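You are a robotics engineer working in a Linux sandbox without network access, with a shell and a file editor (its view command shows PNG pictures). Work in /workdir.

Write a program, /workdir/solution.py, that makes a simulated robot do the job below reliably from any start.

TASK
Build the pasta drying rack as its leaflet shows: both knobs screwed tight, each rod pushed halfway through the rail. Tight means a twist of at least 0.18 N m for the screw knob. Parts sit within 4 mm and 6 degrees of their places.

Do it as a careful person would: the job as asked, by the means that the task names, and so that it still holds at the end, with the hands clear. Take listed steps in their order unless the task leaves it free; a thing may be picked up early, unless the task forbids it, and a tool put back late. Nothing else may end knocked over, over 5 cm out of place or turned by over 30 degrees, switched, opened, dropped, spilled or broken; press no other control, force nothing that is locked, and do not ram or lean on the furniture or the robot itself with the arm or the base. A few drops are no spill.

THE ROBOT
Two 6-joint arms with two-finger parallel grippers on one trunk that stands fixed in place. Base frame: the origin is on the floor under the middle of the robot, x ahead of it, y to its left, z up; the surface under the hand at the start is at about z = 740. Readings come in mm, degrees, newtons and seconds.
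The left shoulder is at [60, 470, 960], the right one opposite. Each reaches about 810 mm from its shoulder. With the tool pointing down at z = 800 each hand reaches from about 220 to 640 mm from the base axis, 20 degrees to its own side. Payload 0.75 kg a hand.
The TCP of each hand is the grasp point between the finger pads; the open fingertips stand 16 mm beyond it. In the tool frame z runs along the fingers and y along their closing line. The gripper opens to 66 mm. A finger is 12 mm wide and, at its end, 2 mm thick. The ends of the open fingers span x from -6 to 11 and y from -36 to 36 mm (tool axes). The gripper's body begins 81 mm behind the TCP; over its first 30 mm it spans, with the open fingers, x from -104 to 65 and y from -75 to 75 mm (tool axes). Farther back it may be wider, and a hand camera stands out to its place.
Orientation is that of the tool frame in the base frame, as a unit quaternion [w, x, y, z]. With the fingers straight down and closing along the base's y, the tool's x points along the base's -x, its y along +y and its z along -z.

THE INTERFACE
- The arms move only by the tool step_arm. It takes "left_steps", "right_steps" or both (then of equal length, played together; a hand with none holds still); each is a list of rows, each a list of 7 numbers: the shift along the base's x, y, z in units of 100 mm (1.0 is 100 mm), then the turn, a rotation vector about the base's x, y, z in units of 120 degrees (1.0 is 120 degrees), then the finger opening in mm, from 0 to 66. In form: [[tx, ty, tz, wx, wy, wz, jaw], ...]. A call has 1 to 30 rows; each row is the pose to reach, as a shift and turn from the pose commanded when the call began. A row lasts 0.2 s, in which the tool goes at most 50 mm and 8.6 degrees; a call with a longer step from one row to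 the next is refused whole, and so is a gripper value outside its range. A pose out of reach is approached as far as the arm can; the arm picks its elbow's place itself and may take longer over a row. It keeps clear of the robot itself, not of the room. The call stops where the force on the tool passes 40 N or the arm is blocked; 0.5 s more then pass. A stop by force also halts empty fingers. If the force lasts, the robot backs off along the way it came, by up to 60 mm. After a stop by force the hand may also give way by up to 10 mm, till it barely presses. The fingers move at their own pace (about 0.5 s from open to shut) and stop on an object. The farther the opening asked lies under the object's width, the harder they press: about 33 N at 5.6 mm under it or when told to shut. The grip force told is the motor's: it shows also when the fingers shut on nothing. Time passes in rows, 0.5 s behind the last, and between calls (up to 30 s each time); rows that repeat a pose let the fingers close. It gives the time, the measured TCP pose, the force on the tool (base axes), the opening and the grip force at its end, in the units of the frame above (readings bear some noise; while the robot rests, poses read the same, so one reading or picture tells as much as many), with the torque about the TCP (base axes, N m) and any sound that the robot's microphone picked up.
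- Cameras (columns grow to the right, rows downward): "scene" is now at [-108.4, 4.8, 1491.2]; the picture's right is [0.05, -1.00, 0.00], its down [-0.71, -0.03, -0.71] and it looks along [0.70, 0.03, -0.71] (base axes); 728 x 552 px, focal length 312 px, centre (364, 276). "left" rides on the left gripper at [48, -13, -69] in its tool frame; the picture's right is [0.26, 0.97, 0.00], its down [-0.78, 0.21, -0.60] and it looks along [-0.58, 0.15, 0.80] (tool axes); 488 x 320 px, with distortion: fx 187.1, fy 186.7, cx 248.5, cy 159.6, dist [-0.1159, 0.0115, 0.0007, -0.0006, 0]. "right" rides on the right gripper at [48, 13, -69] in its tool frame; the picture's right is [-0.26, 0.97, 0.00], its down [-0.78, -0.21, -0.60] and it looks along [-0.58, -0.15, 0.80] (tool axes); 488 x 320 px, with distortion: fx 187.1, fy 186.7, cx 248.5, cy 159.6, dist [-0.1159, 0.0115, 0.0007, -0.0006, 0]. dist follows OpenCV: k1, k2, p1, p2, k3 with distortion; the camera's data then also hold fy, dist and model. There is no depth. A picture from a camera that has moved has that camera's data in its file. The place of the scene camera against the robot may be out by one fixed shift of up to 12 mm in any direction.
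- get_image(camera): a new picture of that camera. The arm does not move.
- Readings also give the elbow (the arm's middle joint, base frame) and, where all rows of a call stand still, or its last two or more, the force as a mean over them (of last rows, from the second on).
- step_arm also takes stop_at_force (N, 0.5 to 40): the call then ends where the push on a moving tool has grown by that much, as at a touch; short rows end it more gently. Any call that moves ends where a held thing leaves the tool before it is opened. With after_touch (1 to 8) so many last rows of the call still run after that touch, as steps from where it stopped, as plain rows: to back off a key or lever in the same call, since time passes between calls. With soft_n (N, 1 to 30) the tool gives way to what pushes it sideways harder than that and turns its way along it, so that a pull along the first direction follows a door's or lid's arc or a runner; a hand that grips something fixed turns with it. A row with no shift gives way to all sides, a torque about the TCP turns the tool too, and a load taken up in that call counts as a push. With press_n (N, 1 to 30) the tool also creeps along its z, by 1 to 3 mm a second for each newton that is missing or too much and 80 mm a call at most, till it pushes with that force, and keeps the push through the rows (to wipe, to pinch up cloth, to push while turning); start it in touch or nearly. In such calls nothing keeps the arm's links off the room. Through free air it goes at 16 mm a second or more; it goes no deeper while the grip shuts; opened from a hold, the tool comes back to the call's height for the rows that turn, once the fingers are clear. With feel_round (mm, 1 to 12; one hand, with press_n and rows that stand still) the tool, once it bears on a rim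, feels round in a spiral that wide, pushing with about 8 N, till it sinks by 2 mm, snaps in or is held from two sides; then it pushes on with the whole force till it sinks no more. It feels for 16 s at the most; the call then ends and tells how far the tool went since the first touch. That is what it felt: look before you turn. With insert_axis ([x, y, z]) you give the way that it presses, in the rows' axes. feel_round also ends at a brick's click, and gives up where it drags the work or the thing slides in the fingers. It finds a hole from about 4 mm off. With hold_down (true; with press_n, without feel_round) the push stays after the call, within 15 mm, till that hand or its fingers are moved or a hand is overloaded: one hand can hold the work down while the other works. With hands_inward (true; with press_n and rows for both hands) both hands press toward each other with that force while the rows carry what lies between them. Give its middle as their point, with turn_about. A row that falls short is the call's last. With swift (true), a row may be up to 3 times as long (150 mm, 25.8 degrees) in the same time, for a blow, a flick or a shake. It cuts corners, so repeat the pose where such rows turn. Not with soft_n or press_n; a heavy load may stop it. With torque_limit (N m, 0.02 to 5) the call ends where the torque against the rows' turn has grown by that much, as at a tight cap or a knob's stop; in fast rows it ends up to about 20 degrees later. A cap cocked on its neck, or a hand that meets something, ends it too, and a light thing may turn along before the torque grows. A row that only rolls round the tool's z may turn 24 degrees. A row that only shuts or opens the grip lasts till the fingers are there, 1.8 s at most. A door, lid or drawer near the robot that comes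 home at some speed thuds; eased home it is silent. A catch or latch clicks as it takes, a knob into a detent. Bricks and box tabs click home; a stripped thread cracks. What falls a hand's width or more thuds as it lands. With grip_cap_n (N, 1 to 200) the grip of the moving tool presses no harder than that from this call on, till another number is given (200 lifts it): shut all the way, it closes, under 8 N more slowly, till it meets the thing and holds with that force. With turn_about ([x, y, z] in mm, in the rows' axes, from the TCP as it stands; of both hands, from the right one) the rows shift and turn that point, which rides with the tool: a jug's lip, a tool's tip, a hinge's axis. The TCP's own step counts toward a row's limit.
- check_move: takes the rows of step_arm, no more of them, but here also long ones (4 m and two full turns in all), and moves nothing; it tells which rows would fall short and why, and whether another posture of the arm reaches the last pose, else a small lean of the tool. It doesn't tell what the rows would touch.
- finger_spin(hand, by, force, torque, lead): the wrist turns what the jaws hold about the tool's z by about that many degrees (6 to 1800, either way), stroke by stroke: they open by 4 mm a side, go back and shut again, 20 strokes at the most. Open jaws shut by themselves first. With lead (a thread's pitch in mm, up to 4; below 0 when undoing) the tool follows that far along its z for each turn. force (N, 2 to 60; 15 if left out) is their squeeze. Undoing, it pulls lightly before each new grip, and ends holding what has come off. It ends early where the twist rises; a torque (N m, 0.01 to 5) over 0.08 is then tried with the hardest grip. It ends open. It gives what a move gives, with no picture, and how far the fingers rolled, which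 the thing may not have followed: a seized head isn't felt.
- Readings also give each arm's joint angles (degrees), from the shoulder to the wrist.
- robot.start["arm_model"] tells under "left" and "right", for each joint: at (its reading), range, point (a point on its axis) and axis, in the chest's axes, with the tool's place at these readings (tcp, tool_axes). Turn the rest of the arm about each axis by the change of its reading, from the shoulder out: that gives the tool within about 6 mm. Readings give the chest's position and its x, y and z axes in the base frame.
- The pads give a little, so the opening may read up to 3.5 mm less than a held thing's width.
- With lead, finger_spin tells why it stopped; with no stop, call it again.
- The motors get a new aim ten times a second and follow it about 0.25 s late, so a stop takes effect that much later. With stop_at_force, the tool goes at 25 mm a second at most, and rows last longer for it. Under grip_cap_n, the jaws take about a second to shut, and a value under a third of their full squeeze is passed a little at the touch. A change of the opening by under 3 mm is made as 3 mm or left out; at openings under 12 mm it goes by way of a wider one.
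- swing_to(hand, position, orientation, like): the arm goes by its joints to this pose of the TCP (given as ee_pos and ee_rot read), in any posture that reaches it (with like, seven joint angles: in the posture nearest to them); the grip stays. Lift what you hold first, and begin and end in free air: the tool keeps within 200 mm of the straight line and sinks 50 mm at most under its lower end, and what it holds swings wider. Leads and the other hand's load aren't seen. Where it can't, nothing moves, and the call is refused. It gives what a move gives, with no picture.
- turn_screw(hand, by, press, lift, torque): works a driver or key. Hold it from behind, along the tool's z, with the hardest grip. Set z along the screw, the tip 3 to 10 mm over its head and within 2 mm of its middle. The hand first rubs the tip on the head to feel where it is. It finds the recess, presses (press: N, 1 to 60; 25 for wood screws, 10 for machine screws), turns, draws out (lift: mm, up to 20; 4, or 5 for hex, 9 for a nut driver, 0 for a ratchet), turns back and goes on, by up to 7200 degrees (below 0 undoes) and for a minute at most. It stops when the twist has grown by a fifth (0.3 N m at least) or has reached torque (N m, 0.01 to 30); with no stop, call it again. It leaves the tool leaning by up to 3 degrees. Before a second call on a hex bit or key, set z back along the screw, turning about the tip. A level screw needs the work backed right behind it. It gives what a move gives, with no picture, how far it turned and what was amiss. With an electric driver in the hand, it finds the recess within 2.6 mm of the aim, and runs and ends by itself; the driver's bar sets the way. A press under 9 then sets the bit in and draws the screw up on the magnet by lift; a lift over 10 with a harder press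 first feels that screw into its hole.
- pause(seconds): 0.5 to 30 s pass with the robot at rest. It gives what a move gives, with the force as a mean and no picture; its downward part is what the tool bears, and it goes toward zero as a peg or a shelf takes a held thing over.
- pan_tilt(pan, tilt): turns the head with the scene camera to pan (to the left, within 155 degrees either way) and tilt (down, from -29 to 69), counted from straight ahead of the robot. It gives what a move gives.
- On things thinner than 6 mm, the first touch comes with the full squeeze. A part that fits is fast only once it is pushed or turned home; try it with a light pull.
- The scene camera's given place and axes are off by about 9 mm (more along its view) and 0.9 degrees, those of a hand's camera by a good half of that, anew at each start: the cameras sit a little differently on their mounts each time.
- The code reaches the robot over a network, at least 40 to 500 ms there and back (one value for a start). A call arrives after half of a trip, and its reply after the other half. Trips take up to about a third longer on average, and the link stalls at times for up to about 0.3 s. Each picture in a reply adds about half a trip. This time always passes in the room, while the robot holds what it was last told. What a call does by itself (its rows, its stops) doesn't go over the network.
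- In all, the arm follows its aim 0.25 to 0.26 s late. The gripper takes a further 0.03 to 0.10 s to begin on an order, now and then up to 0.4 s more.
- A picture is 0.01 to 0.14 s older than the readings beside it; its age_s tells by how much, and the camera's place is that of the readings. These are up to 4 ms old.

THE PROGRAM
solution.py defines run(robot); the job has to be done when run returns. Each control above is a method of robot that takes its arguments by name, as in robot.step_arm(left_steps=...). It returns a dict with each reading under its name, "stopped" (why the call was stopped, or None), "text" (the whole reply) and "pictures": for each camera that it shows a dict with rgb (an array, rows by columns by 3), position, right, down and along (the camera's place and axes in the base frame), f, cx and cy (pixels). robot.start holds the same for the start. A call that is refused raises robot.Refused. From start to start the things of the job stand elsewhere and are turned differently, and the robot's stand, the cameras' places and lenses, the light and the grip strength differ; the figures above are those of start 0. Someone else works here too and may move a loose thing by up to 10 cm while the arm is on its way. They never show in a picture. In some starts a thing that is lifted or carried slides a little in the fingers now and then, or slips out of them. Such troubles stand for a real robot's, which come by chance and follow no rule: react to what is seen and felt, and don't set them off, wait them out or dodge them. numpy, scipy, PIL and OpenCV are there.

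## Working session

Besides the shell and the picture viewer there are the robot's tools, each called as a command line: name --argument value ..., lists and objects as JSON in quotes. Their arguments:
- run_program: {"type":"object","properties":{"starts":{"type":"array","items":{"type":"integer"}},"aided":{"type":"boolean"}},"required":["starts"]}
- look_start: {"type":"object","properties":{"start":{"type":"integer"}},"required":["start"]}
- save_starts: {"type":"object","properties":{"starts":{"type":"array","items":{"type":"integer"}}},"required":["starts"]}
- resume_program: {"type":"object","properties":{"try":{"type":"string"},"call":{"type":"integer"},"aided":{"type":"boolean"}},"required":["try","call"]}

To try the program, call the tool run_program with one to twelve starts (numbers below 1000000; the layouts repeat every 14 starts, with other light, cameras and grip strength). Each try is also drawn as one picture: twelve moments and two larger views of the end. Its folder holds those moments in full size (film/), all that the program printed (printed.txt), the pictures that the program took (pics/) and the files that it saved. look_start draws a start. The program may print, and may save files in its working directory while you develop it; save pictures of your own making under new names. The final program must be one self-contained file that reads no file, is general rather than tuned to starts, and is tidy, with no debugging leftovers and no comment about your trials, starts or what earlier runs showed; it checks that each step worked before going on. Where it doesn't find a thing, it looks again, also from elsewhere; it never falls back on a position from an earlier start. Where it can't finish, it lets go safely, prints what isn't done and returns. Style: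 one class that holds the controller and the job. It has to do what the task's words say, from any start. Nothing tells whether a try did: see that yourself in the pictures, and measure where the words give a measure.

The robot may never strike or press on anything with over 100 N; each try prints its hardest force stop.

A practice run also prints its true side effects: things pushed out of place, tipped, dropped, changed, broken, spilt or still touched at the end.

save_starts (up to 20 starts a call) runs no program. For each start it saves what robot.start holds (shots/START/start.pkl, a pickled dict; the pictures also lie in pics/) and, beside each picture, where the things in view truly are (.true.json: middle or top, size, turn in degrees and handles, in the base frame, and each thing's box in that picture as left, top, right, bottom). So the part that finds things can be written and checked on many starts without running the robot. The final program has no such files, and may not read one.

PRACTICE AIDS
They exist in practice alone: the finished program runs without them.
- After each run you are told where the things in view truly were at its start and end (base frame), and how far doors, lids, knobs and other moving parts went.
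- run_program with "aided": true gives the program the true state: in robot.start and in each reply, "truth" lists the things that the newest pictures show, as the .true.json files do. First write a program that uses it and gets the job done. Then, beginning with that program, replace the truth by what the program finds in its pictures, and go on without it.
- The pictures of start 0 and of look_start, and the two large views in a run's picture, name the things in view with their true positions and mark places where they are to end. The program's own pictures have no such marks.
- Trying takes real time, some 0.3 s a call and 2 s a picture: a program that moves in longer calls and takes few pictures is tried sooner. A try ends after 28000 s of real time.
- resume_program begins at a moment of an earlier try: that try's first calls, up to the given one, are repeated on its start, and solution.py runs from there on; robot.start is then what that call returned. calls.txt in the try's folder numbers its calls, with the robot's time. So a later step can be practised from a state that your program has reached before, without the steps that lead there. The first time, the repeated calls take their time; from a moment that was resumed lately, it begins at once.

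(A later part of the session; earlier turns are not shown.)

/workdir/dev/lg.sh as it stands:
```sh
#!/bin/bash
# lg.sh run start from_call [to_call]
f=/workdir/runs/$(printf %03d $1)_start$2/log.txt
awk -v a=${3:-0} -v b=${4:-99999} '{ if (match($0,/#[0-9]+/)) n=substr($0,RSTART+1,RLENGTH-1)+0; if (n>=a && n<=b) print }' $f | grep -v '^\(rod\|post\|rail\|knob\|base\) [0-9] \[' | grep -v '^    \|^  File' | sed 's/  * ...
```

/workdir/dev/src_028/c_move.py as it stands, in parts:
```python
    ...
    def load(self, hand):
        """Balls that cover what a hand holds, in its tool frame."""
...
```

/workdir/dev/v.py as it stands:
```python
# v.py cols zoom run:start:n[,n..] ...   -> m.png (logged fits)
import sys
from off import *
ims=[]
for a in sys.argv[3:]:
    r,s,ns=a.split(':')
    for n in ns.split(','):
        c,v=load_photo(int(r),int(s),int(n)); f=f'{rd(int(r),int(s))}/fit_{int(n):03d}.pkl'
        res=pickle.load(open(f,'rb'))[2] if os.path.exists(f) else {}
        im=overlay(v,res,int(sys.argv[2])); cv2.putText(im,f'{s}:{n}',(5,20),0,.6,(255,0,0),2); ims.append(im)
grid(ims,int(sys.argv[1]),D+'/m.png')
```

```bash
cd /workdir && cat > dev/fr.py <<'E'
import pickle,sys,numpy as np
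np.set_printoptions(suppress=True,linewidth=250,precision=1)
run,st,hand,a,b=sys.argv[1:6]
M=pickle.load(open(f'/workdir/runs/{int(run):03d}_start{st}/moves.pkl','rb'))
M=[m for m in M if m[0]==hand]
for i,(h,q0,goal,q,cmd,head,free,w) in list(enumerate(M))[int(a):int(b)]:
    print(i,'q',q.round(0),'step',(goal-q0),'e',q-cmd,'head',''.join('-+'[k] for k in head),'dq',q-goal,'' if free else 'push')
E
python3 dev/fr.py 28 136 right 38 110 | sed 's/  */ /g; s/\[ /[/g; s/ \]/]/g; s/-0\. /0 /g; s/\. / /g; s/\.\]/]/g'; grep -n 'STOPPED\|TEXT' runs/028_start136/log.txt | cut -c1-260 | head
```

```text
38 q [58 51 54 39 32 -48] step [-0.1 0.9 0.1 1.3 -0.7 -0.7] e [0.5 0 2.1 1.3 -1.5 -1.9] head -+++-- dq [0.1 0 0.2 0.2 -0.1 -1.7] push
39 q [58 52 55 42 31 -51] step [-0.1 1.4 0.9 2.4 -1.9 -1.3] e [0.4 -0.3 1.9 1.8 -1.3 -2.1] head -+++-- dq [0 -0.4 0.1 0.7 0.1 -1.9] push
40 q [58 52 55 42 31 -52] step [0 0 0 0 0 -0] e [0.3 0 2 2.1 -1.6 -1.4] head -+++-- dq [-0.1 0 0.2 0.9 -0.1 -1.2] push
41 q [57 47 62 46 30 -58] step [-0.7 -4.5 6.2 2.7 -0.8 -3.4] e [0.3 2.7 2 1.5 -1.3 -2.3] head --++-- dq [0 -0.7 0.1 0.4 0.2 -2] 
42 q [56 40 70 50 30 -64] step [-1.3 -7 8.9 3.6 -0.4 -4.6] e [0.3 2.8 1.5 1.9 -1.3 -2.4] head --++-- dq [0 -0.2 -0.4 0.6 0.1 -1.8] 
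43 q [14 45 70 72 38 -90] step [-41.4 5 -1 21.9 8.1 -23.2] e [0 -0.3 2.9 2.3 -0.7 -3.2] head -+-++- dq [-0.3 -0.3 0.7 0.8 0.4 -2.1] 
44 q [17 54 56 69 38 -82] step [3.1 9.7 -14.2 -5.9 -1.1 9.7] e [-0.2 -0.4 3.2 2.8 -0.8 -3.7] head ++---+ dq [-0.2 -0.3 0.7 2.8 0.7 -2.2] 
45 q [18 58 50 65 38 -77] step [1.1 3.9 -6.3 -5.3 -0.6 5.7] e [-0.2 0 2.5 2.1 -0.5 -2.8] head ++---+ dq [-0.2 0.2 -0.4 1.6 0.7 -0.9] 
46 q [18 57 51 66 37 -78] step [0.2 -0.2 0.4 -1.6 -0.7 0.9] e [-0.1 2.3 2.8 2.7 -1 -3.5] head +-+--+ dq [0 -0.9 1.1 1.8 -0.1 -1.2] 
47 q [18 58 50 65 37 -77] step [0 0.9 -1.1 -1.8 0.1 1.2] e [0 -0.1 2.8 2.2 -1.1 -3.1] head ++---+ dq [0.1 0 0.1 0.9 -0.2 -0.4] 
48 q [18 58 50 65 37 -77] step [-0.1 0 -0.1 -0.9 0.2 0.4] e [0.1 0.1 2.5 2.5 -0.9 -3.2] head -+---+ dq [-0.1 0.2 -0.2 0.9 0.1 -0.3] 
49 q [19 62 44 61 37 -72] step [0.9 4 -6.5 -4.2 0.4 4.7] e [-0.2 -0.2 3.1 2.5 -1.2 -3.3] head ++--++ dq [-0.1 -0.2 0.5 0.5 -0.4 -0.3] 
50 q [19 62 44 61 37 -72] step [0.1 0.2 -0.4 -0.5 0.4 0.3] e [-0.2 -0.3 3.2 2.6 -1.3 -3.3] head ++--++ dq [0 -0.2 0.4 0.5 -0.3 -0.2] 
51 q [19 60 43 59 38 -70] step [0 -1.3 -0.3 -1.8 0.8 2.3] e [-0.1 2.6 2.9 2.1 -1.4 -3.1] head +---++ dq [0.1 -0.3 -0.1 -0.3 -0.3 0.1] 
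52 q [19 58 42 54 40 -64] step [0 -2.5 -1.9 -4.6 2.5 5.8] e [-0.1 2.6 3.4 2.2 -1.5 -3.3] head +---++ dq [0 -0.1 0.4 0 -0.3 -0.1] 
53 q [76 25 100 -70 70 126] step [56.8 -34 60.4 -122.3 29 186.6] e [0.2 3.2 -0.2 0.4 0.4 0.2] head +-+--+ dq [0.3 1.3 -2.2 -2.1 1.5 3.4] 
54 q [76 27 101 -71 70 127] step [-0.4 0.5 2.4 1.5 -2 -1.5] e [0.4 1.1 -0.2 -0.2 0.7 1] head -+++-- dq [0.3 1.5 -1.8 -2.2 1.4 2.4] 
55 q [76 27 102 -71 69 128] step [-0.4 -0.1 2.1 1.5 -1.9 -0.8] e [0.5 2.9 0.6 -0.3 0.2 0.6] head --++-- dq [0.2 0.6 -0.7 -1.9 0.5 1.6] 
56 q [76 28 102 -72 68 130] step [-0.3 0.9 0.7 1.4 -1 -0] e [0.5 0.4 0.2 -0.8 0.9 0.8] head -+++-- dq [0.2 0.4 -0.8 -2 1 1.4] push
57 q [76 26 100 -72 71 128] step [0 -2.9 -0.8 1.4 1.2 -3.8] e [0.3 2.9 1.2 0 0.3 1.1] head ---++- dq [-0.1 0.4 -1.7 -1.2 1.8 1.7] push
58 q [76 26 102 -70 69 126] step [-0.3 -0.5 2.4 3.2 -2.7 -2.9] e [0.5 2.9 0.3 -0.2 0.2 0.8] head --++-- dq [0.1 0.4 -0.7 -1.4 0.3 1.5] 
59 q [76 28 102 -70 69 127] step [-0.2 0.8 0.9 0.8 -0.8 0.2] e [0.4 1 0 0 0.4 0.4] head -+++-- dq [0 1 -0.8 -0.8 0.4 0.7] 
60 q [76 28 103 -71 68 131] step [-0.1 0.5 1.1 0.1 -1 1.1] e [0.4 0.3 -0.1 -0.7 0.9 0] head -+++-+ dq [0 0 -0.5 -1.2 0.7 2.8] push
61 q [76 26 100 -71 71 128] step [0 -2.9 -0.9 1.4 1.2 -3.8] e [0.3 3 1.2 -0.4 0.2 0.7] head ---++- dq [-0.1 0.3 -1.7 -0.9 1.7 0.7] push
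62 q [76 26 103 -70 69 126] step [0.1 0.2 2.8 1.1 -2.4 -2.7] e [0.2 0.8 0.2 -0.1 0.3 0.8] head ++++-- dq [0.2 0.4 -0.2 -0.6 0.1 0.8] 
63 q [76 27 103 -72 69 131] step [-0.3 0.8 0.7 -0.3 -0.8 1.3] e [0.5 0.9 0 0.4 0.6 0.5] head -++--+ dq [0.1 0.3 -0.3 -1.7 0.3 3.3] 
64 q [76 28 103 -72 68 130] step [-0.2 1.2 0.6 0.9 -0.8 -1.5] e [0.5 0.4 0 -1 0.7 1.1] head -+++-- dq [0 -0.3 -0.2 -1.3 0.3 0.8] push
65 q [76 25 101 -71 71 127] step [0 -3 -0.9 1.5 1.2 -3.9] e [0.3 2.9 1.1 -0.3 -0.2 0.8] head ---++- dq [-0.1 0.3 -1.8 -0.5 1.3 0.4] push
66 q [76 26 103 -70 69 127] step [0 0.4 1.9 1.7 -1.5 -0.9] e [0.4 0.6 0.6 -0.3 0.4 1] head -+++-- dq [-0.1 -0.1 0.3 -0.6 0 0.6] 
67 q [76 27 103 -70 69 130] step [-0.1 1.4 -0.1 0 -0.5 0.9] e [0.4 0.9 0.4 0.1 0.4 0.3] head -+++-+ dq [0 0.2 0.1 0.1 0.1 2.7] 
68 q [76 28 103 -73 68 130] step [-0.1 1.3 0.1 -0.8 -0.6 -1] e [0.3 0.5 0.3 -0.2 0.6 1.1] head -++--- dq [-0.1 -0.2 -0.1 -1.8 0.2 0.5] push
69 q [76 26 101 -72 71 126] step [0 -3 -0.8 1.4 1.2 -3.9] e [0.3 3.2 0.8 -0.3 0.2 0.6] head ---++- dq [-0.1 0.5 -2 -0.3 1.8 0] push
70 q [76 26 103 -70 69 126] step [0.1 0.1 2.4 2 -2 -0.2] e [0.1 2.5 0.1 -0.3 0.6 0.8] head +-++-- dq [0 -0.1 -0.2 -0.3 0.2 0.2] 
71 q [76 27 103 -72 69 130] step [-0.2 1.5 0.5 -0.3 -0.7 1.5] e [0.3 0.7 0.1 0.4 0.4 0.4] head -++--+ dq [-0.1 0 -0.2 -1.3 0 2.4] 
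72 q [76 28 104 -72 69 130] step [0 1.6 0.4 0.6 -0.5 -0.5] e [0.3 0 0.4 -0.8 0.7 1.3] head -+++-- dq [-0.1 -0.7 0.1 -0.7 0.2 0.6] push
73 q [76 25 101 -71 71 127] step [0 -3 -0.9 1.5 1.3 -4] e [0.3 3 1.3 -0.4 -0.1 1.3] head ---++- dq [0 0.4 -1.5 -0.4 1.5 0.6] push
74 q [76 26 103 -70 69 127] step [0 0.6 1.4 0.9 -1.7 -0.8] e [0.3 0.9 0.5 -0.2 0.2 1.1] head -+++-- dq [-0.1 0.2 0.3 -0.2 -0.2 0.5] 
75 q [76 27 103 -71 69 130] step [0 1.1 0 -0.6 -0.3 1.2] e [0.3 0.8 0.4 0.2 0.4 0.8] head -++--+ dq [-0.1 0 0 -1.1 0.1 2.4] 
76 q [76 28 103 -72 69 130] step [-0.1 1.5 0.2 0.4 -0.6 -0.7] e [0.3 0.2 0.2 -0.8 0.5 1.1] head -+++-- dq [-0.1 -0.6 -0.1 -0.7 0.1 0.2] push
77 q [76 25 101 -71 71 126] step [0 -3 -0.9 1.4 1.2 -3.9] e [0.2 3 1.3 -0.3 0 1.2] head ---++- dq [-0.1 0.4 -1.6 -0.2 1.5 0.3] push
78 q [76 26 103 -70 69 126] step [0 0.6 1.9 0.7 -1.7 -0.1] e [0.3 0.7 0.3 -0.2 0.2 0.7] head -+++-- dq [-0.1 -0.1 -0.1 -0.1 -0.2 -0.1] 
79 q [76 27 103 -71 69 130] step [0 1.4 0.4 -0.6 -0.3 1.7] e [0.2 0.9 0.2 0.1 0.2 0.4] head -++--+ dq [-0.1 0.1 -0.2 -0.8 -0.1 1.6] 
80 q [76 28 103 -72 69 131] step [0 1.4 0.4 0 -0.4 0.1] e [0.2 0.4 0.1 -0.5 0.5 0.8] head -++--+ dq [-0.1 -0.4 -0.2 -1.1 0.2 1.6] push
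81 q [76 26 101 -71 72 128] step [0 -3 -0.8 1.4 1.2 -3.9] e [0.2 3.1 1.1 -0.3 0 0.9] head ---++- dq [-0.1 0.5 -1.8 -0.1 1.5 0.1] push
82 q [76 26 102 -70 70 126] step [0 0.2 2 1 -1.8 -1.4] e [0.2 0.9 -0.1 -0.2 0.5 0.8] head -+++-- dq [0 0.1 -0.3 0 0.3 -0] 
83 q [76 27 103 -71 69 129] step [-0.1 1.2 0.6 -0.7 -0.8 1.6] e [0.2 1 0 0.3 0.6 0.4] head -++--+ dq [0 0.2 -0.2 -0.3 0.2 1.2] 
84 q [76 28 104 -72 69 131] step [-0.1 1.3 0.4 -0.4 -0.8 0.5] e [0.3 0.1 0.3 -0.2 0.7 0.4] head -++--+ dq [0 -0.8 0.2 -0.6 0.2 0.8] push
85 q [76 25 101 -71 72 127] step [0 -3 -0.8 1.4 1.2 -3.8] e [0.2 2.9 1.2 -0.2 0.1 1] head ---++- dq [0 0.3 -1.7 -0.1 1.6 0.3] push
86 q [76 26 103 -70 70 127] step [-0.1 0.8 1.6 0.5 -2 -0.8] e [0.4 0.9 0.2 -0.1 0.7 0.9] head -+++-- dq [0.1 0 0.1 0 0.2 0.2] 
87 q [76 27 103 -71 69 129] step [-0.3 1.4 0.2 -0.7 -0.7 1.4] e [0.4 0.8 0.2 0.2 0.8 0.7] head -++--+ dq [0.2 -0.1 0.1 -0.2 0.3 1.1] 
88 q [76 28 104 -72 69 130] step [-0.3 1.6 0.2 -0.5 -0.9 0.6] e [0.4 0.1 0.2 -0.4 0.8 0.2] head -++--+ dq [0.1 -0.8 0.1 -0.8 0.1 0.2] push
89 q [76 25 101 -71 71 126] step [0 -2.9 -0.8 1.4 1.2 -3.8] e [0.3 3 1 -0.1 0.1 0.6] head ---++- dq [-0.1 0.4 -1.9 0.1 1.6 -0.2] push
90 q [66 33 89 -57 88 131] step [-9.1 8.2 -6.6 12.3 14.5 6.1] e [0.1 0.4 0.4 0.2 -0.3 -0.4] head -+-+++ dq [-0.2 -0.5 -2.4 0.4 1.3 -0.4] 
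91 q [66 37 92 -58 84 135] step [0.1 4.6 2.8 -0.7 -3.7 4.2] e [-0.1 0.1 0.2 0.5 -0.2 -0.1] head +++--+ dq [-0.2 -0.6 0.1 0.2 -0.8 0] 
92 q [67 38 93 -58 84 136] step [0.2 2 0 -0.3 0.1 1.2] e [0 -0.1 0.2 0 0.1 -0.5] head +++--+ dq [0 -0.5 0.2 -0.2 -0.4 -0.4] push
93 q [68 38 89 -57 87 135] step [2.1 -0.4 -1.6 1.4 2.4 -0.8] e [-0.2 2.6 0.6 0.1 -0.1 0.1] head +--++- dq [-0.2 -0.2 -1.8 0.1 1.1 -0.7] 
94 q [72 38 85 -55 92 133] step [3.5 -0.2 -3.5 2 4.4 -1.5] e [-0.2 2.5 0.8 0.2 -0.4 0.1] head +--++- dq [-0.2 -0.2 -1.2 0.1 0.4 -0.5] 
95 q [10 -20 90 0 89 -0] step [-62 -57.7 5.4 54.7 -1.7 -133.2] e [0.2 1 0.5 -0.2 -0.1 0.1] head --++-- dq [-0.1 -0.4 0.3 -0.2 -0.6 -0.3] 
96 q [68 -17 96 -29 100 -26] step [57.7 3.9 5.2 -28.5 10.8 -26] e [-0.1 -0.2 0.1 0.3 -0.2 0.2] head +++-+- dq [0 -0.3 -0.2 -0.1 0.2 -0.1] 
97 q [5 -5 99 38 63 106] step [-62.4 11.9 3.8 67.3 -37.9 132] e [0.2 0 -0.1 -0.6 0.5 -0.1] head -+++-+ dq [0 -0.1 -0.4 -0.4 0.2 0.1] 
98 q [42 31 37 22 110 72] step [36.9 37.5 -63 -15.4 48.1 -33.2] e [-0.1 -0.3 2 -0.3 -0.8 -0.1] head ++--+- dq [0 -0.6 0.2 -0.5 -0.4 -0.4] 
99 q [10 -20 90 0 90 0] step [-32.2 -51.3 52.9 -22.2 -20.3 -72.1] e [0.3 1.6 -0.3 0 0.3 0.2] head --+--- dq [0.1 0.3 -0.4 0 0 0.1] 
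100 q [37 21 82 10 79 81] step [27.3 39.9 -5.8 10.3 -11.5 81.1] e [-0.2 0.3 0.3 -0.3 0.5 -0.3] head ++-+-+ dq [-0.1 0.4 -1.5 0 0.2 -0.2] 
101 q [39 23 89 11 71 79] step [1.2 2.5 6.5 0.3 -7.8 -1.8] e [-0.1 0.3 -0.2 -0.1 0.2 0.1] head ++++-- dq [0 0.2 -0.1 0.2 -0.1 -0.1] 
102 q [39 24 90 11 69 79] step [0.3 1.1 1.3 -0.1 -2.2 -0.7] e [-0.1 0.1 0 -0.1 0.4 0.2] head ++++-- dq [0 -0.1 0.1 0.2 0.2 0.1] 
103 q [39 24 91 11 68 78] step [0 0.1 -0.1 -0.2 -0.2 -0.1] e [-0.1 0.2 0.3 0 0 0.2] head ++++-- dq [0 0 0.4 0.1 -0.3 0.1] 
104 q [39 24 90 11 69 78] step [0 0 -0.4 -0.1 0.3 -0.1] e [0 0.2 0.9 -0.1 -0.3 0.2] head ++-++- dq [0.1 0 -0.6 0 0.3 0.1] 
105 q [39 24 90 11 68 78] step [-0.1 0 0.6 0 -0.3 -0.1] e [0 0.2 0.4 0.1 0 -0] head -+++-- dq [-0.3 0 0.3 0.2 -0.2 -0.2] 
106 q [39 24 90 11 68 79] step [0.3 0 -0.3 -0.2 0.2 0.2] e [-0.1 0.3 1 0 -0.4 -0] head ++-+++ dq [0 0.1 -0.2 0.1 0.1 0.2] 
107 q [39 25 91 11 66 78] step [0.4 1.1 1.5 0.2 -2.6 -0.3] e [-0.1 0.3 0 -0.2 0.3 0.2] head ++++-- dq [0 0 -0.2 -0.1 0.1 0.1] 
108 q [39 24 90 11 68 78] step [0 -1.2 -1.1 -0.2 2.3 0.5] e [-0.1 2.5 0.9 0.1 -0.3 -0.3] head +--+++ dq [0 0.1 -0.3 0.2 0.1 -0.2] 
109 q [39 22 87 11 74 80] step [0 -2.4 -3.2 -0.4 5.6 1.1] e [0 2.5 1 0 -0.4 0] head +---++ dq [0.1 0.1 -0.1 0 -0.1 0.2] 
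88:   #96 step_arm TEXT ['stops so far: 1, the hardest at 40 N', 'stopped in row 6 (left hand): the force on the tool passed its limit at 40 N (the readings are from after the stop); the commanded pose is now the measured one']
89: #97 drive left t=206.7 (2.5) at [335.7 213.4 774.2] err [-43.9  54.1  -6.7] dq [-1.  -7.2 16.  -0.4 -6.6  8.7] F [-1.1, 4.0, 2.6] w 34.7 STOPPED
101:   #110 step_arm TEXT ['stops so far: 2, the hardest at 40 N', 'stopped in row 3 (left hand): the force on the tool passed its limit at 40 N (the readings are from after the stop); the commanded pose is now the measured one']
102: #111 drive left t=219.9 (1.9) at [342.1 206.1 779.4] err [-41.1  51.9  -1.9] dq [-1.1 -7.7 15.6 -0.3 -5.9  8.4] F [-5.7, 6.7, 1.8] w 34.7 STOPPED
489:   #476 step_arm TEXT ['stopped in row 6 (left hand): the torque grew by the amount asked; the commanded pose is now the measured one']
557:   #569 step_arm TEXT ['stopped in row 5 (right hand): the torque grew by the amount asked; the commanded pose is now the measured one']
```

```bash
cd /workdir && F='s/  */ /g; s/\[ /[/g; s/ \]/]/g; s/-0\. /0 /g; s/\. / /g; s/\.\]/]/g'; python3 dev/fr.py 28 136 right 0 24 | sed "$F"; dev/lg.sh 28 136 86 130 | grep -v ' look ' | cut -c1-200
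```

```text
0 q [35 18 60 13 76 112] step [25.7 37.5 -30 12.6 -13.8 112.2] e [-0.5 0.1 1.2 0.1 0 -0.6] head ++-+-+ dq [-0.3 -0.1 0.2 0.3 -0.4 -0.3] 
1 q [101 -19 122 -37 94 115] step [65.1 -37.8 60.8 -50.3 18.1 2.3] e [-0.2 1.5 0 0.4 -0.2 -0.1] head +-+-++ dq [0.1 0.5 -0.1 0.1 0.1 0.3] 
2 q [78 9 89 -44 70 -167] step [-22.8 28.3 -32.4 -6.6 -24.7 -281.8] e [0.1 0.3 0.6 0.3 0.1 0.2] head -+---- dq [-0.1 0.3 -0.4 0 0 -0.1] 
3 q [10 -20 90 0 90 -0] step [-68.1 -29.4 1.1 44.2 20.6 167.2] e [0.1 1.4 0.1 0 0.2 -0.6] head --++++ dq [-0.1 0.2 0.1 0 0.3 -0.3] 
4 q [79 34 74 -40 91 42] step [69.2 54.7 -16.5 -40.2 0.2 42.1] e [-0.2 0.1 1 0.3 -0.2 -0] head ++--++ dq [0.1 -0.2 0.3 0 -0.1 0.3] 
5 q [45 20 114 59 10 8] step [-33.6 -13.9 40.5 100.3 -80.6 -34.8] e [0.1 2.3 -0.2 -0.9 0.4 0.8] head --++-- dq [0 0.1 -0.3 -0.8 0.3 0.5] 
6 q [17 52 30 28 82 -149] step [-28.7 31.5 -84.1 -31.8 71.6 -156.1] e [-0.1 0.5 0.9 0.1 -0.2 -0.1] head -+--+- dq [-0.2 0.1 -0.1 -0.1 -0.1 -0.6] 
7 q [10 -20 90 0 90 0] step [-6.7 -71.9 60 -27.5 8.4 148.7] e [0.4 1.4 0.3 -0.2 -0.5 0.2] head --+-++ dq [0.4 0.1 0.3 -0.3 -0.4 0.4] 
8 q [59 29 91 0 61 -9] step [48.1 49.2 0.5 0.5 -28.9 -9.2] e [0.1 0.2 0.1 -0.2 0.3 0.3] head ++++-- dq [0.3 -0.1 0 0.1 0.1 0] 
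9 q [58 34 92 0 54 -10] step [-0.5 4.9 2.1 -0.1 -7.2 -1] e [0.3 0.4 -0.2 0 0.3 0.4] head -+++-- dq [0.1 0.2 -0.3 0.3 0.1 0.1] 
10 q [58 36 93 0 51 -10] step [-0.1 1.6 0.6 -0.3 -2.2 -0.2] e [0.3 0.3 0 -0.1 0.1 0.3] head -++--- dq [0.1 0 0.1 -0.1 -0.2 -0.1] 
11 q [58 38 93 0 50 -10] step [-0.1 1.9 0 0.1 -1.9 0.1] e [0.2 0.4 0 -0.1 0.2 0.2] head -++--- dq [0 0.1 0 -0.1 0 -0.1] 
12 q [58 36 93 0 52 -10] step [0 -1.8 -0.1 0 1.9 -0] e [0.2 2.6 0.1 -0.1 -0.2 0.2] head --+-+- dq [-0.1 0 0.1 0 0.1 -0.1] 
13 q [58 33 92 0 56 -11] step [0 -4 -0.8 0 4.8 -0] e [0.1 2.7 0.6 0.1 -0.1 -0.1] head ----+- dq [-0.1 0.1 -0.1 0.2 0.1 -0.3] 
14 q [38 19 117 0 44 149] step [-19.9 -13.3 24.7 0.1 -12.4 159.5] e [0.2 2.1 0 -0.1 0 0] head --++-+ dq [0.1 -0.1 0 0.1 -0.2 0.1] 
15 q [38 24 117 0 38 149] step [-0.2 5.2 0.7 0.1 -5.5 -0.3] e [0.2 0 0 -0.2 -0.1 0.2] head -+++-- dq [0 -0.2 0 0 -0.2 0.1] 
16 q [38 26 118 1 37 149] step [0 2 0.1 0 -1.6 -0.1] e [0.1 -0.4 0.1 0.1 0.4 -0.1] head -+++-- dq [-0.1 -0.5 0.2 0.3 0.3 -0.3] push
17 q [38 24 118 1 40 148] step [0 -3.1 -0.1 0 3.2 0] e [0.2 2.2 0.1 0 -0.1 -0.1] head --+++- dq [0 0.1 0.1 0.2 0.1 -0.2] 
18 q [38 19 117 1 46 148] step [0 -5 -0.9 0 5.9 0] e [0.1 2.2 0.7 0 -0.3 -0.2] head ---++- dq [-0.1 0 0.1 0.1 -0.1 -0.2] 
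19 q [67 34 83 -53 75 114] step [29.3 15.8 -34.6 -53.4 29.2 -34.9] e [-0.1 0.4 1.3 -0.4 0.2 1] head ++-+-- dq [0 0.2 0.5 -0.4 0.2 1] 
20 q [63 36 84 -55 69 115] step [-4.4 2.7 0.8 -2 -5.8 -0.1] e [0.4 0.4 0.7 -0.1 0.2 0.8] head -++--- dq [0.2 0.1 0.6 -0.3 0.1 0.4] 
21 q [62 38 84 -56 68 115] step [-1.7 1.1 -0.7 -0.5 -1.8 -0.1] e [0.4 0.5 1.3 -0.2 0.3 0.8] head -+---- dq [0.1 0.2 0.3 -0.3 0.2 0.3] 
22 q [62 38 84 -56 68 115] step [-0.1 -0.2 -0.3 0.3 -0.2 -0.3] e [0.5 2.8 1.4 -0.4 0.3 1.1] head ---+-- dq [0.2 0.1 0.3 -0.3 0.1 0.4] 
23 q [62 38 84 -56 68 115] step [-0.2 -0.1 -0.3 0.3 -0.1 -0.4] e [0.5 2.8 1.5 -0.5 0.3 1.3] head ---+-- dq [0.1 0.1 0.3 -0.2 0 0.4] 
 #86 drive left t=193.8 (1.6) at [334.2 22.6 832.1] err [0.9 -0.3 -0.1] dq [-0.1 0.1 -0.1 0 -0.1 -0.3] F [6.3, -8.3, -3.4] w 55.7 
== CHECKPOINT move_base call 88 t=193.8
 #89 drive left t=198.2 (4.4) at [273 249.2 864.9] err [-0.3 -0.5 2.9] dq [0.2 -0.6 0 -0.1 0.2 0.7] F [5.1, -5.9, -3.2] w 65.8 
 #91 drive left t=199.8 (1.6) at [275.4 251.2 815.8] err [2.5 1.6 1.8] dq [-0.5 -0.6 0.4 -0.1 -0.5 -0.6] F [0.5, -1.5, 3.8] w 55.7 
 #93 drive left t=201.3 (1.5) at [273.7 250.6 798.5] err [0.8 0.9 0.5] dq [-0.1 -0.1 0 -0.3 0.2 0.1] F [-1.2, 1.0, 2.8] w 55.7 
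 #94 drive left t=202.7 (1.4) at [273.9 248.5 781.3] err [1.1 -1.1 -0.8] dq [-0.1 0.3 -0.2 0.3 -0.2 -0.5] F [1.5, -1.6, 4.1] w 55.7 
 #96 step_arm TEXT ['stops so far: 1, the hardest at 40 N', 'stopped in row 6 (left hand): the force on the tool passed its limit at 40 N (the readings are from after the stop); the commanded pose is 
 #97 drive left t=206.7 (2.5) at [335.7 213.4 774.2] err [-43.9 54.1 -6.7] dq [-1 -7.2 16 -0.4 -6.6 8.7] F [-1.1, 4.0, 2.6] w 34.7 STOPPED
 #99 drive left t=209.1 (1.4) at [333.7 216 793.7] err [-2.9 1.3 -1.1] dq [0.2 0 0.4 -0.1 0 0.4] F [0.4, 0.1, -5.3] w 55.7 
 #100 drive left t=210.7 (1.6) at [332.2 215.6 826] err [-2.6 1.1 -2.7] dq [0.1 0 0.7 0 -0.6 0.2] F [-0.2, 0.1, -6.0] w 55.7 
== CHECKPOINT move_base call 102 t=210.7
 #103 drive left t=212.4 (1.7) at [330.3 213.8 860.3] err [0.4 1 -1.7] dq [-0.1 0.3 0 -0.1 0 -0.1] F [6.4, -5.5, -3.3] w 65.8 
 #105 drive left t=214.2 (1.8) at [329.1 212.8 813.6] err [-0.8 0 -0.4] dq [0 0 0.1 0.1 -0.1 -0.2] F [0.3, -0.6, 2.8] w 55.7 
 #107 drive left t=215.6 (1.4) at [328.7 212.5 797.7] err [-1.2 -0.3 -0.3] dq [0.1 -0.2 0.4 0.1 -0.5 -0.1] F [0.0, 0.1, 3.2] w 55.7 
 #108 drive left t=217.0 (1.4) at [328.9 212.8 781.9] err [-1 0 -0.1] dq [0.1 0 0.1 0.1 0.1 -0] F [-1.1, -1.1, 3.7] w 55.7 
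 #110 step_arm TEXT ['stops so far: 2, the hardest at 40 N', 'stopped in row 3 (left hand): the force on the tool passed its limit at 40 N (the readings are from after the stop); the commanded pose is
 #111 drive left t=219.9 (1.9) at [342.1 206.1 779.4] err [-41.1 51.9 -1.9] dq [-1.1 -7.7 15.6 -0.3 -5.9 8.4] F [-5.7, 6.7, 1.8] w 34.7 STOPPED
 #113 drive left t=222.3 (1.4) at [341.1 205.7 799.3] err [-0.8 0.7 0.5] dq [-0.1 -0.2 0.1 0.1 0.1 0] F [0.2, 0.3, -5.8] w 55.7 
 #114 drive left t=223.9 (1.6) at [342.3 204.5 833.9] err [0.4 -0.1 -0.4] dq [0 0.1 -0.1 -0.1 0 0.2] F [0.4, 0.4, -6.2] w 55.7 
== CHECKPOINT move_base call 116 t=223.9
 #117 drive left t=225.9 (2.0) at [341.9 204.2 863.1] err [0.3 -2 1.1] dq [0.4 0.1 -0.4 -0.4 0.2 0.7] F [5.8, -5.8, -2.1] w 65.8 
 #119 drive left t=227.5 (1.6) at [341.4 205.5 814.4] err [-0.2 -0.6 0.4] dq [0.1 0.1 -0.3 -0.2 0.4 0] F [0.8, -1.4, 3.6] w 55.7 
 #121 drive left t=228.9 (1.4) at [341.5 206.2 797.8] err [-0.2 0.1 -0.2] dq [0 0.1 -0.1 0 0.2 -0.4] F [0.9, -0.7, 4.0] w 55.7 
 #122 drive left t=230.3 (1.4) at [340.2 207.6 781.3] err [-1.4 1.5 -0.7] dq [0 -0.1 0.4 0 -0.1 -0.1] F [-0.3, 0.1, 3.3] w 55.7 
 #124 drive left t=233.2 (1.4) at [380.5 171.2 778.1] err [-0.3 9.7 -3.2] dq [-0.6 0.1 0.6 -0.7 0.6 0] F [-9.1, 16.6, 3.3] w 34.7 
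 #126 drive left t=235.6 (1.4) at [377.9 164 799.7] err [-1 0.4 -0.1] dq [0.1 -0.1 0.2 -0.1 -0.1 -0] F [0.2, 0.6, -5.2] w 55.7 
 #127 drive left t=237.2 (1.6) at [378.8 163.3 834.9] err [0.7 -0.1 0.2] dq [0 0.1 -0.2 -0.1 0.1 0.1] F [0.4, 0.6, -5.9] w 55.7 
== CHECKPOINT move_base call 129 t=237.2
== CHECKPOINT set_post call 129 t=237.2
 #130 drive right t=242.8 (5.6) at [390.1 -79.7 920.9] err [0.1 -2.5 -2.3] dq [0 0.2 0.5 -0.4 0.2 1] F [-4.0, -8.3, 1.3] w 66.1 
```

```bash
cd /workdir && cat > dev/fr2.py <<'E'
import pickle,sys,numpy as np,glob
np.set_printoptions(suppress=True,linewidth=250,precision=1)
for d in sorted(glob.glob(f'/workdir/runs/{int(sys.argv[1]):03d}_start*')):
    M=pickle.load(open(d+'/moves.pkl','rb'))
    for hand in ('left','right'):
        E=np.array([(m[3]-m[4]) for m in M if m[0]==hand and m[6]])
        n=len(E)//8
        print(d[-3:],hand[0],' | '.join(' '.join('%.1f'%x for x in E[k*n:(k+1)*n].mean(0)[[0,2,3,4,5]]) for k in range(8)))
E
python3 dev/fr2.py 28; grep -h 'TEXT' runs/028_start*/log.txt | sed 's/.*TEXT//; s/[0-9]\+/N/g' | sort | uniq -c | sort -rn | cut -c1-330 | head
```

```text
136 l -0.0 0.4 0.0 0.1 -0.0 | -0.1 0.2 -0.1 0.1 -0.1 | -0.1 0.5 0.0 -0.1 -0.2 | 0.0 0.3 0.1 0.0 -0.1 | -0.1 -0.0 -0.2 0.3 -0.0 | -0.0 0.1 -0.2 0.2 0.1 | 0.0 0.1 -0.3 0.2 0.1 | -0.1 0.1 -0.3 0.0 0.1
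136 r 0.1 0.3 -0.0 -0.0 0.1 | 0.3 1.7 0.4 -0.7 -0.5 | 0.1 1.9 1.5 -0.6 -1.8 | 0.2 0.3 0.1 0.3 0.5 | -0.0 0.5 -0.1 -0.0 0.0 | 0.1 0.4 -0.0 0.2 0.1 | -0.3 0.5 0.1 -0.1 -0.3 | -0.1 0.4 -0.1 -0.1 -0.1
137 l 0.0 0.3 0.0 0.2 -0.1 | 0.1 0.4 0.0 -0.1 0.1 | -0.0 0.7 0.2 -0.3 -0.1 | -0.1 0.4 0.1 0.0 -0.2 | -0.1 0.5 -0.0 -0.0 -0.1 | -0.1 0.3 0.1 0.2 -0.1 | -0.1 0.6 0.2 0.1 -0.3 | -0.0 0.5 0.1 0.1 -0.2
137 r 0.0 0.4 0.1 0.3 0.0 | -0.1 0.5 -0.3 0.0 0.1 | 0.1 0.5 -0.1 -0.1 0.2 | 0.0 0.4 -0.0 -0.0 -0.0 | 0.2 0.4 -0.0 -0.1 0.1 | 0.0 0.3 -0.1 -0.1 0.1 | 0.1 0.4 0.0 0.0 0.0 | 0.0 -0.1 -0.0 0.2 -0.3
138 l -0.0 0.6 0.1 -0.2 -0.0 | -0.1 0.4 0.2 -0.2 -0.1 | 0.0 0.4 0.0 -0.1 0.0 | 0.0 0.3 -0.0 0.1 0.1 | 0.0 0.3 0.1 0.1 -0.1 | 0.1 0.3 0.0 0.2 -0.0 | 0.2 0.4 0.0 0.2 -0.1 | 0.1 0.4 0.1 0.1 -0.1
138 r -0.0 0.3 -0.0 0.1 0.0 | -0.1 0.8 -0.1 0.1 -0.2 | -0.1 0.2 -0.0 0.1 0.0 | -0.0 0.5 -0.0 0.2 -0.1 | 0.1 0.3 -0.1 0.0 0.2 | -0.0 0.2 -0.0 0.0 0.2 | -0.0 0.4 -0.1 -0.1 -0.0 | 0.0 0.5 -0.2 -0.1 -0.1
139 l -0.0 0.3 0.0 0.1 -0.1 | -0.0 0.7 0.1 -0.1 -0.0 | 0.0 0.3 0.0 0.0 -0.1 | 0.1 0.8 0.2 -0.2 -0.0 | 0.0 0.7 0.3 -0.3 -0.3 | 0.1 1.1 0.3 -0.4 -0.2 | 0.1 0.8 0.3 -0.2 -0.3 | 0.1 0.8 0.3 -0.1 -0.1
139 r -0.1 0.7 0.0 -0.1 0.0 | 0.2 0.3 0.2 0.2 0.0 | 0.1 0.7 -0.2 -0.1 0.2 | 0.1 0.7 0.0 -0.1 -0.0 | 0.1 0.2 -0.1 0.1 0.1 | 0.2 0.2 -0.0 0.0 0.4 | 0.1 0.4 -0.1 0.0 0.2 | -0.1 0.3 -0.3 0.0 -0.0
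140 l -0.1 0.2 0.1 0.0 -0.1 | -0.1 -0.1 0.1 0.5 -0.2 | 0.0 0.4 -0.0 -0.3 -0.1 | 0.1 0.4 0.0 -0.0 -0.1 | 0.0 0.4 0.1 -0.0 -0.0 | 0.1 0.5 0.0 0.1 0.0 | 0.1 0.5 0.0 0.1 -0.1 | -0.1 0.5 0.1 0.1 -0.1
140 r 0.0 0.5 0.0 0.1 -0.0 | -0.0 0.4 0.2 0.0 -0.0 | 0.1 0.6 -0.2 -0.0 0.2 | 0.1 0.5 0.1 -0.0 0.1 | -0.0 0.2 0.1 0.1 -0.1 | -0.0 0.4 0.0 -0.1 0.0 | -0.0 0.3 -0.1 -0.0 -0.1 | -0.1 0.3 -0.2 0.0 -0.3
141 l -0.0 0.4 0.0 0.1 -0.0 | -0.1 0.0 0.1 0.0 -0.1 | -0.1 0.4 0.2 -0.3 -0.3 | -0.1 0.6 0.0 0.1 -0.1 | 0.0 0.4 0.2 0.1 -0.2 | -0.0 0.3 -0.0 0.1 -0.1 | 0.1 0.6 -0.0 0.1 0.0 | 0.1 0.4 0.0 0.0 -0.0
141 r -0.1 0.4 -0.0 0.1 -0.1 | 0.0 0.7 -0.3 -0.0 0.0 | 0.1 0.2 -0.5 0.0 0.4 | 0.1 0.7 -0.0 0.1 0.1 | -0.0 0.2 -0.1 0.1 -0.0 | -0.0 0.6 -0.0 -0.0 0.0 | 0.0 0.6 -0.2 -0.0 -0.1 | -0.2 -0.4 -0.2 0.4 -0.3
142 l 0.1 0.7 -0.1 0.0 -0.0 | 0.0 0.4 0.1 -0.1 -0.1 | -0.0 0.5 0.2 -0.1 -0.1 | 0.1 0.1 0.0 0.1 0.0 | 0.2 0.5 -0.0 -0.0 0.1 | 0.1 0.3 0.2 0.1 -0.1 | 0.1 0.4 0.1 0.0 -0.0 | 0.2 0.4 0.1 0.1 0.1
142 r -0.1 0.7 0.0 0.0 -0.2 | -0.1 0.4 -0.2 0.1 -0.1 | 0.0 0.5 0.2 0.1 -0.2 | -0.1 0.3 0.2 0.1 -0.2 | 0.0 0.3 -0.1 0.1 -0.0 | -0.0 0.3 -0.1 0.0 0.0 | 0.0 -0.2 -0.2 0.2 0.0 | 0.2 -0.2 -0.2 0.1 0.2
143 l -0.1 0.2 0.0 0.1 -0.1 | -0.1 0.3 -0.0 0.2 0.0 | -0.1 0.3 -0.0 -0.1 -0.1 | -0.0 0.3 0.0 0.0 -0.1 | -0.1 0.3 -0.0 0.1 -0.1 | -0.0 0.6 -0.0 -0.0 -0.1 | -0.0 0.4 -0.0 -0.1 -0.1 | -0.0 0.9 0.1 -0.4 -0.0
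143 r 0.0 0.2 0.1 0.1 -0.0 | 0.0 0.7 -0.0 -0.1 -0.2 | -0.1 0.5 -0.0 0.1 -0.0 | 0.0 0.2 -0.0 0.2 0.0 | -0.0 0.5 -0.1 0.0 -0.1 | 0.0 0.3 -0.1 0.0 0.0 | -0.3 -2.5 0.1 1.2 -1.6 | -0.1 -0.5 -0.1 0.6 -0.0
144 l -0.1 0.1 0.1 0.1 -0.1 | 0.0 0.1 -0.1 0.1 0.1 | 0.0 -0.1 0.1 -0.1 -0.2 | 0.2 0.5 -0.0 -0.0 0.1 | -0.0 0.4 0.2 0.1 -0.0 | 0.1 0.2 0.0 0.2 0.2 | 0.2 0.4 -0.1 0.2 0.2 | -0.1 0.4 0.0 0.1 -0.2
144 r -0.1 0.5 0.1 -0.1 -0.0 | -0.0 0.6 -0.2 0.1 0.0 | 0.1 0.6 0.3 -0.1 -0.4 | 0.0 0.4 -0.0 0.2 0.1 | 0.0 0.4 -0.1 0.1 -0.0 | 0.0 0.2 -0.1 0.0 0.0 | -0.0 0.5 0.3 -0.0 -0.2 | -0.0 0.5 -0.1 0.1 -0.1
145 l -0.0 0.3 -0.0 -0.1 0.0 | 0.1 0.4 -0.1 0.1 -0.0 | -0.2 0.8 0.1 -0.3 -0.2 | 0.0 0.6 0.1 -0.1 -0.0 | 0.1 0.3 0.1 0.1 0.1 | 0.1 0.5 -0.0 0.1 0.1 | 0.2 0.5 0.1 0.1 0.0 | 0.1 0.4 0.0 -0.0 -0.0
145 r -0.0 0.5 0.0 0.0 -0.0 | 0.0 0.3 -0.0 -0.1 -0.0 | -0.0 0.5 -0.0 0.1 -0.0 | -0.1 0.4 0.1 0.1 -0.1 | -0.1 0.3 -0.0 0.1 -0.1 | -0.1 0.1 -0.1 0.1 -0.0 | -0.0 0.3 0.2 -0.0 -0.2 | 0.0 -0.1 -0.0 0.2 0.2
146 l -0.0 0.4 0.0 0.1 -0.1 | -0.0 0.5 0.0 -0.0 -0.1 | 0.0 0.6 -0.0 -0.1 -0.1 | -0.3 0.4 0.2 0.3 -0.6 | -0.2 0.5 0.2 0.2 -0.5 | -0.2 0.1 -0.0 0.5 -0.4 | -0.3 0.4 0.0 0.4 -0.5 | -0.2 0.6 0.1 0.2 -0.6
146 r 0.0 0.4 -0.0 0.1 0.1 | -0.1 0.5 -0.1 0.3 -0.1 | -0.0 0.7 -0.2 0.0 -0.1 | 0.0 0.2 0.1 0.1 -0.1 | -0.0 0.5 0.0 0.2 -0.1 | -0.1 0.5 -0.2 0.0 -0.2 | 0.0 0.5 -0.3 -0.1 -0.1 | -0.1 0.7 -0.1 -0.1 -0.1
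147 l 0.0 0.6 0.0 -0.1 -0.0 | -0.0 0.5 -0.1 -0.1 -0.1 | 0.0 0.3 0.0 -0.0 -0.1 | -0.0 0.3 -0.0 0.1 -0.2 | -0.1 0.4 0.3 0.1 -0.4 | -0.1 -0.0 0.3 0.3 -0.3 | -0.1 0.1 0.1 0.3 -0.2 | -0.1 0.3 0.1 0.1 -0.2
147 r -0.0 0.5 -0.1 -0.0 0.0 | 0.0 0.3 -0.0 0.1 -0.0 | -0.1 0.0 0.0 0.2 -0.1 | 0.0 0.3 -0.0 0.0 0.0 | -0.1 0.5 -0.1 -0.1 -0.0 | -0.0 -0.3 -0.1 0.2 -0.0 | -0.0 -0.1 -0.1 0.0 0.0 | -0.0 0.4 -0.1 -0.1 -0.0
     11  ['stopped in row N (right hand): the torque grew by the amount asked; the commanded pose is now the measured one']
     11  ['stopped in row N (left hand): the torque grew by the amount asked; the commanded pose is now the measured one']
      2  ['stops so far: N, the hardest at N N', 'stopped in row N (left hand): the force on the tool passed its limit at N N (the readings are from after the stop); the commanded pose is now the measured one']
      2  ['right hand out of reach, approached as far as the arm can: row N (row N: the arm is stretched; short by N.N mm and N.N degrees)']
      1  ['left hand out of reach, approached as far as the arm can: row N (row N: the arm is stretched; short by N.N mm and N.N degrees)']
      1  ['heard: thud']
```

```bash
cd /workdir && dev/lg.sh 28 136 86 102 | grep ' look ' | cut -c1-200; cd dev && python3 v.py 3 1 28:136:87,90,92,101,102,104
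```

```text
 #87 look scene dcam [-0.3 0.1 0 0 0 -0] rail1:114/115 post1:96/107 post2:103/106 base1:153/200(2.2mm,0.2d)
 #88 look left dcam [-0.2 -0.1 0 0 0 0] rail1:44/46 post1:73/79 base1:65/66
 #90 look left dcam [-0.2 -0.2 0.1 0 0 0] base1:114/128
 #92 look left dcam [0.3 -0.1 -0.1 0 0 0] base1:92/110
 #101 look scene dcam [-0.2 -0.3 0.3 0 0 0] rail1:115/115 post1:102/107 post2:103/106 base1:161/199(3.7mm,0.1d)
 #102 look left dcam [-0.1 -0.1 -0.1 0 0 0] base1:91/108
```

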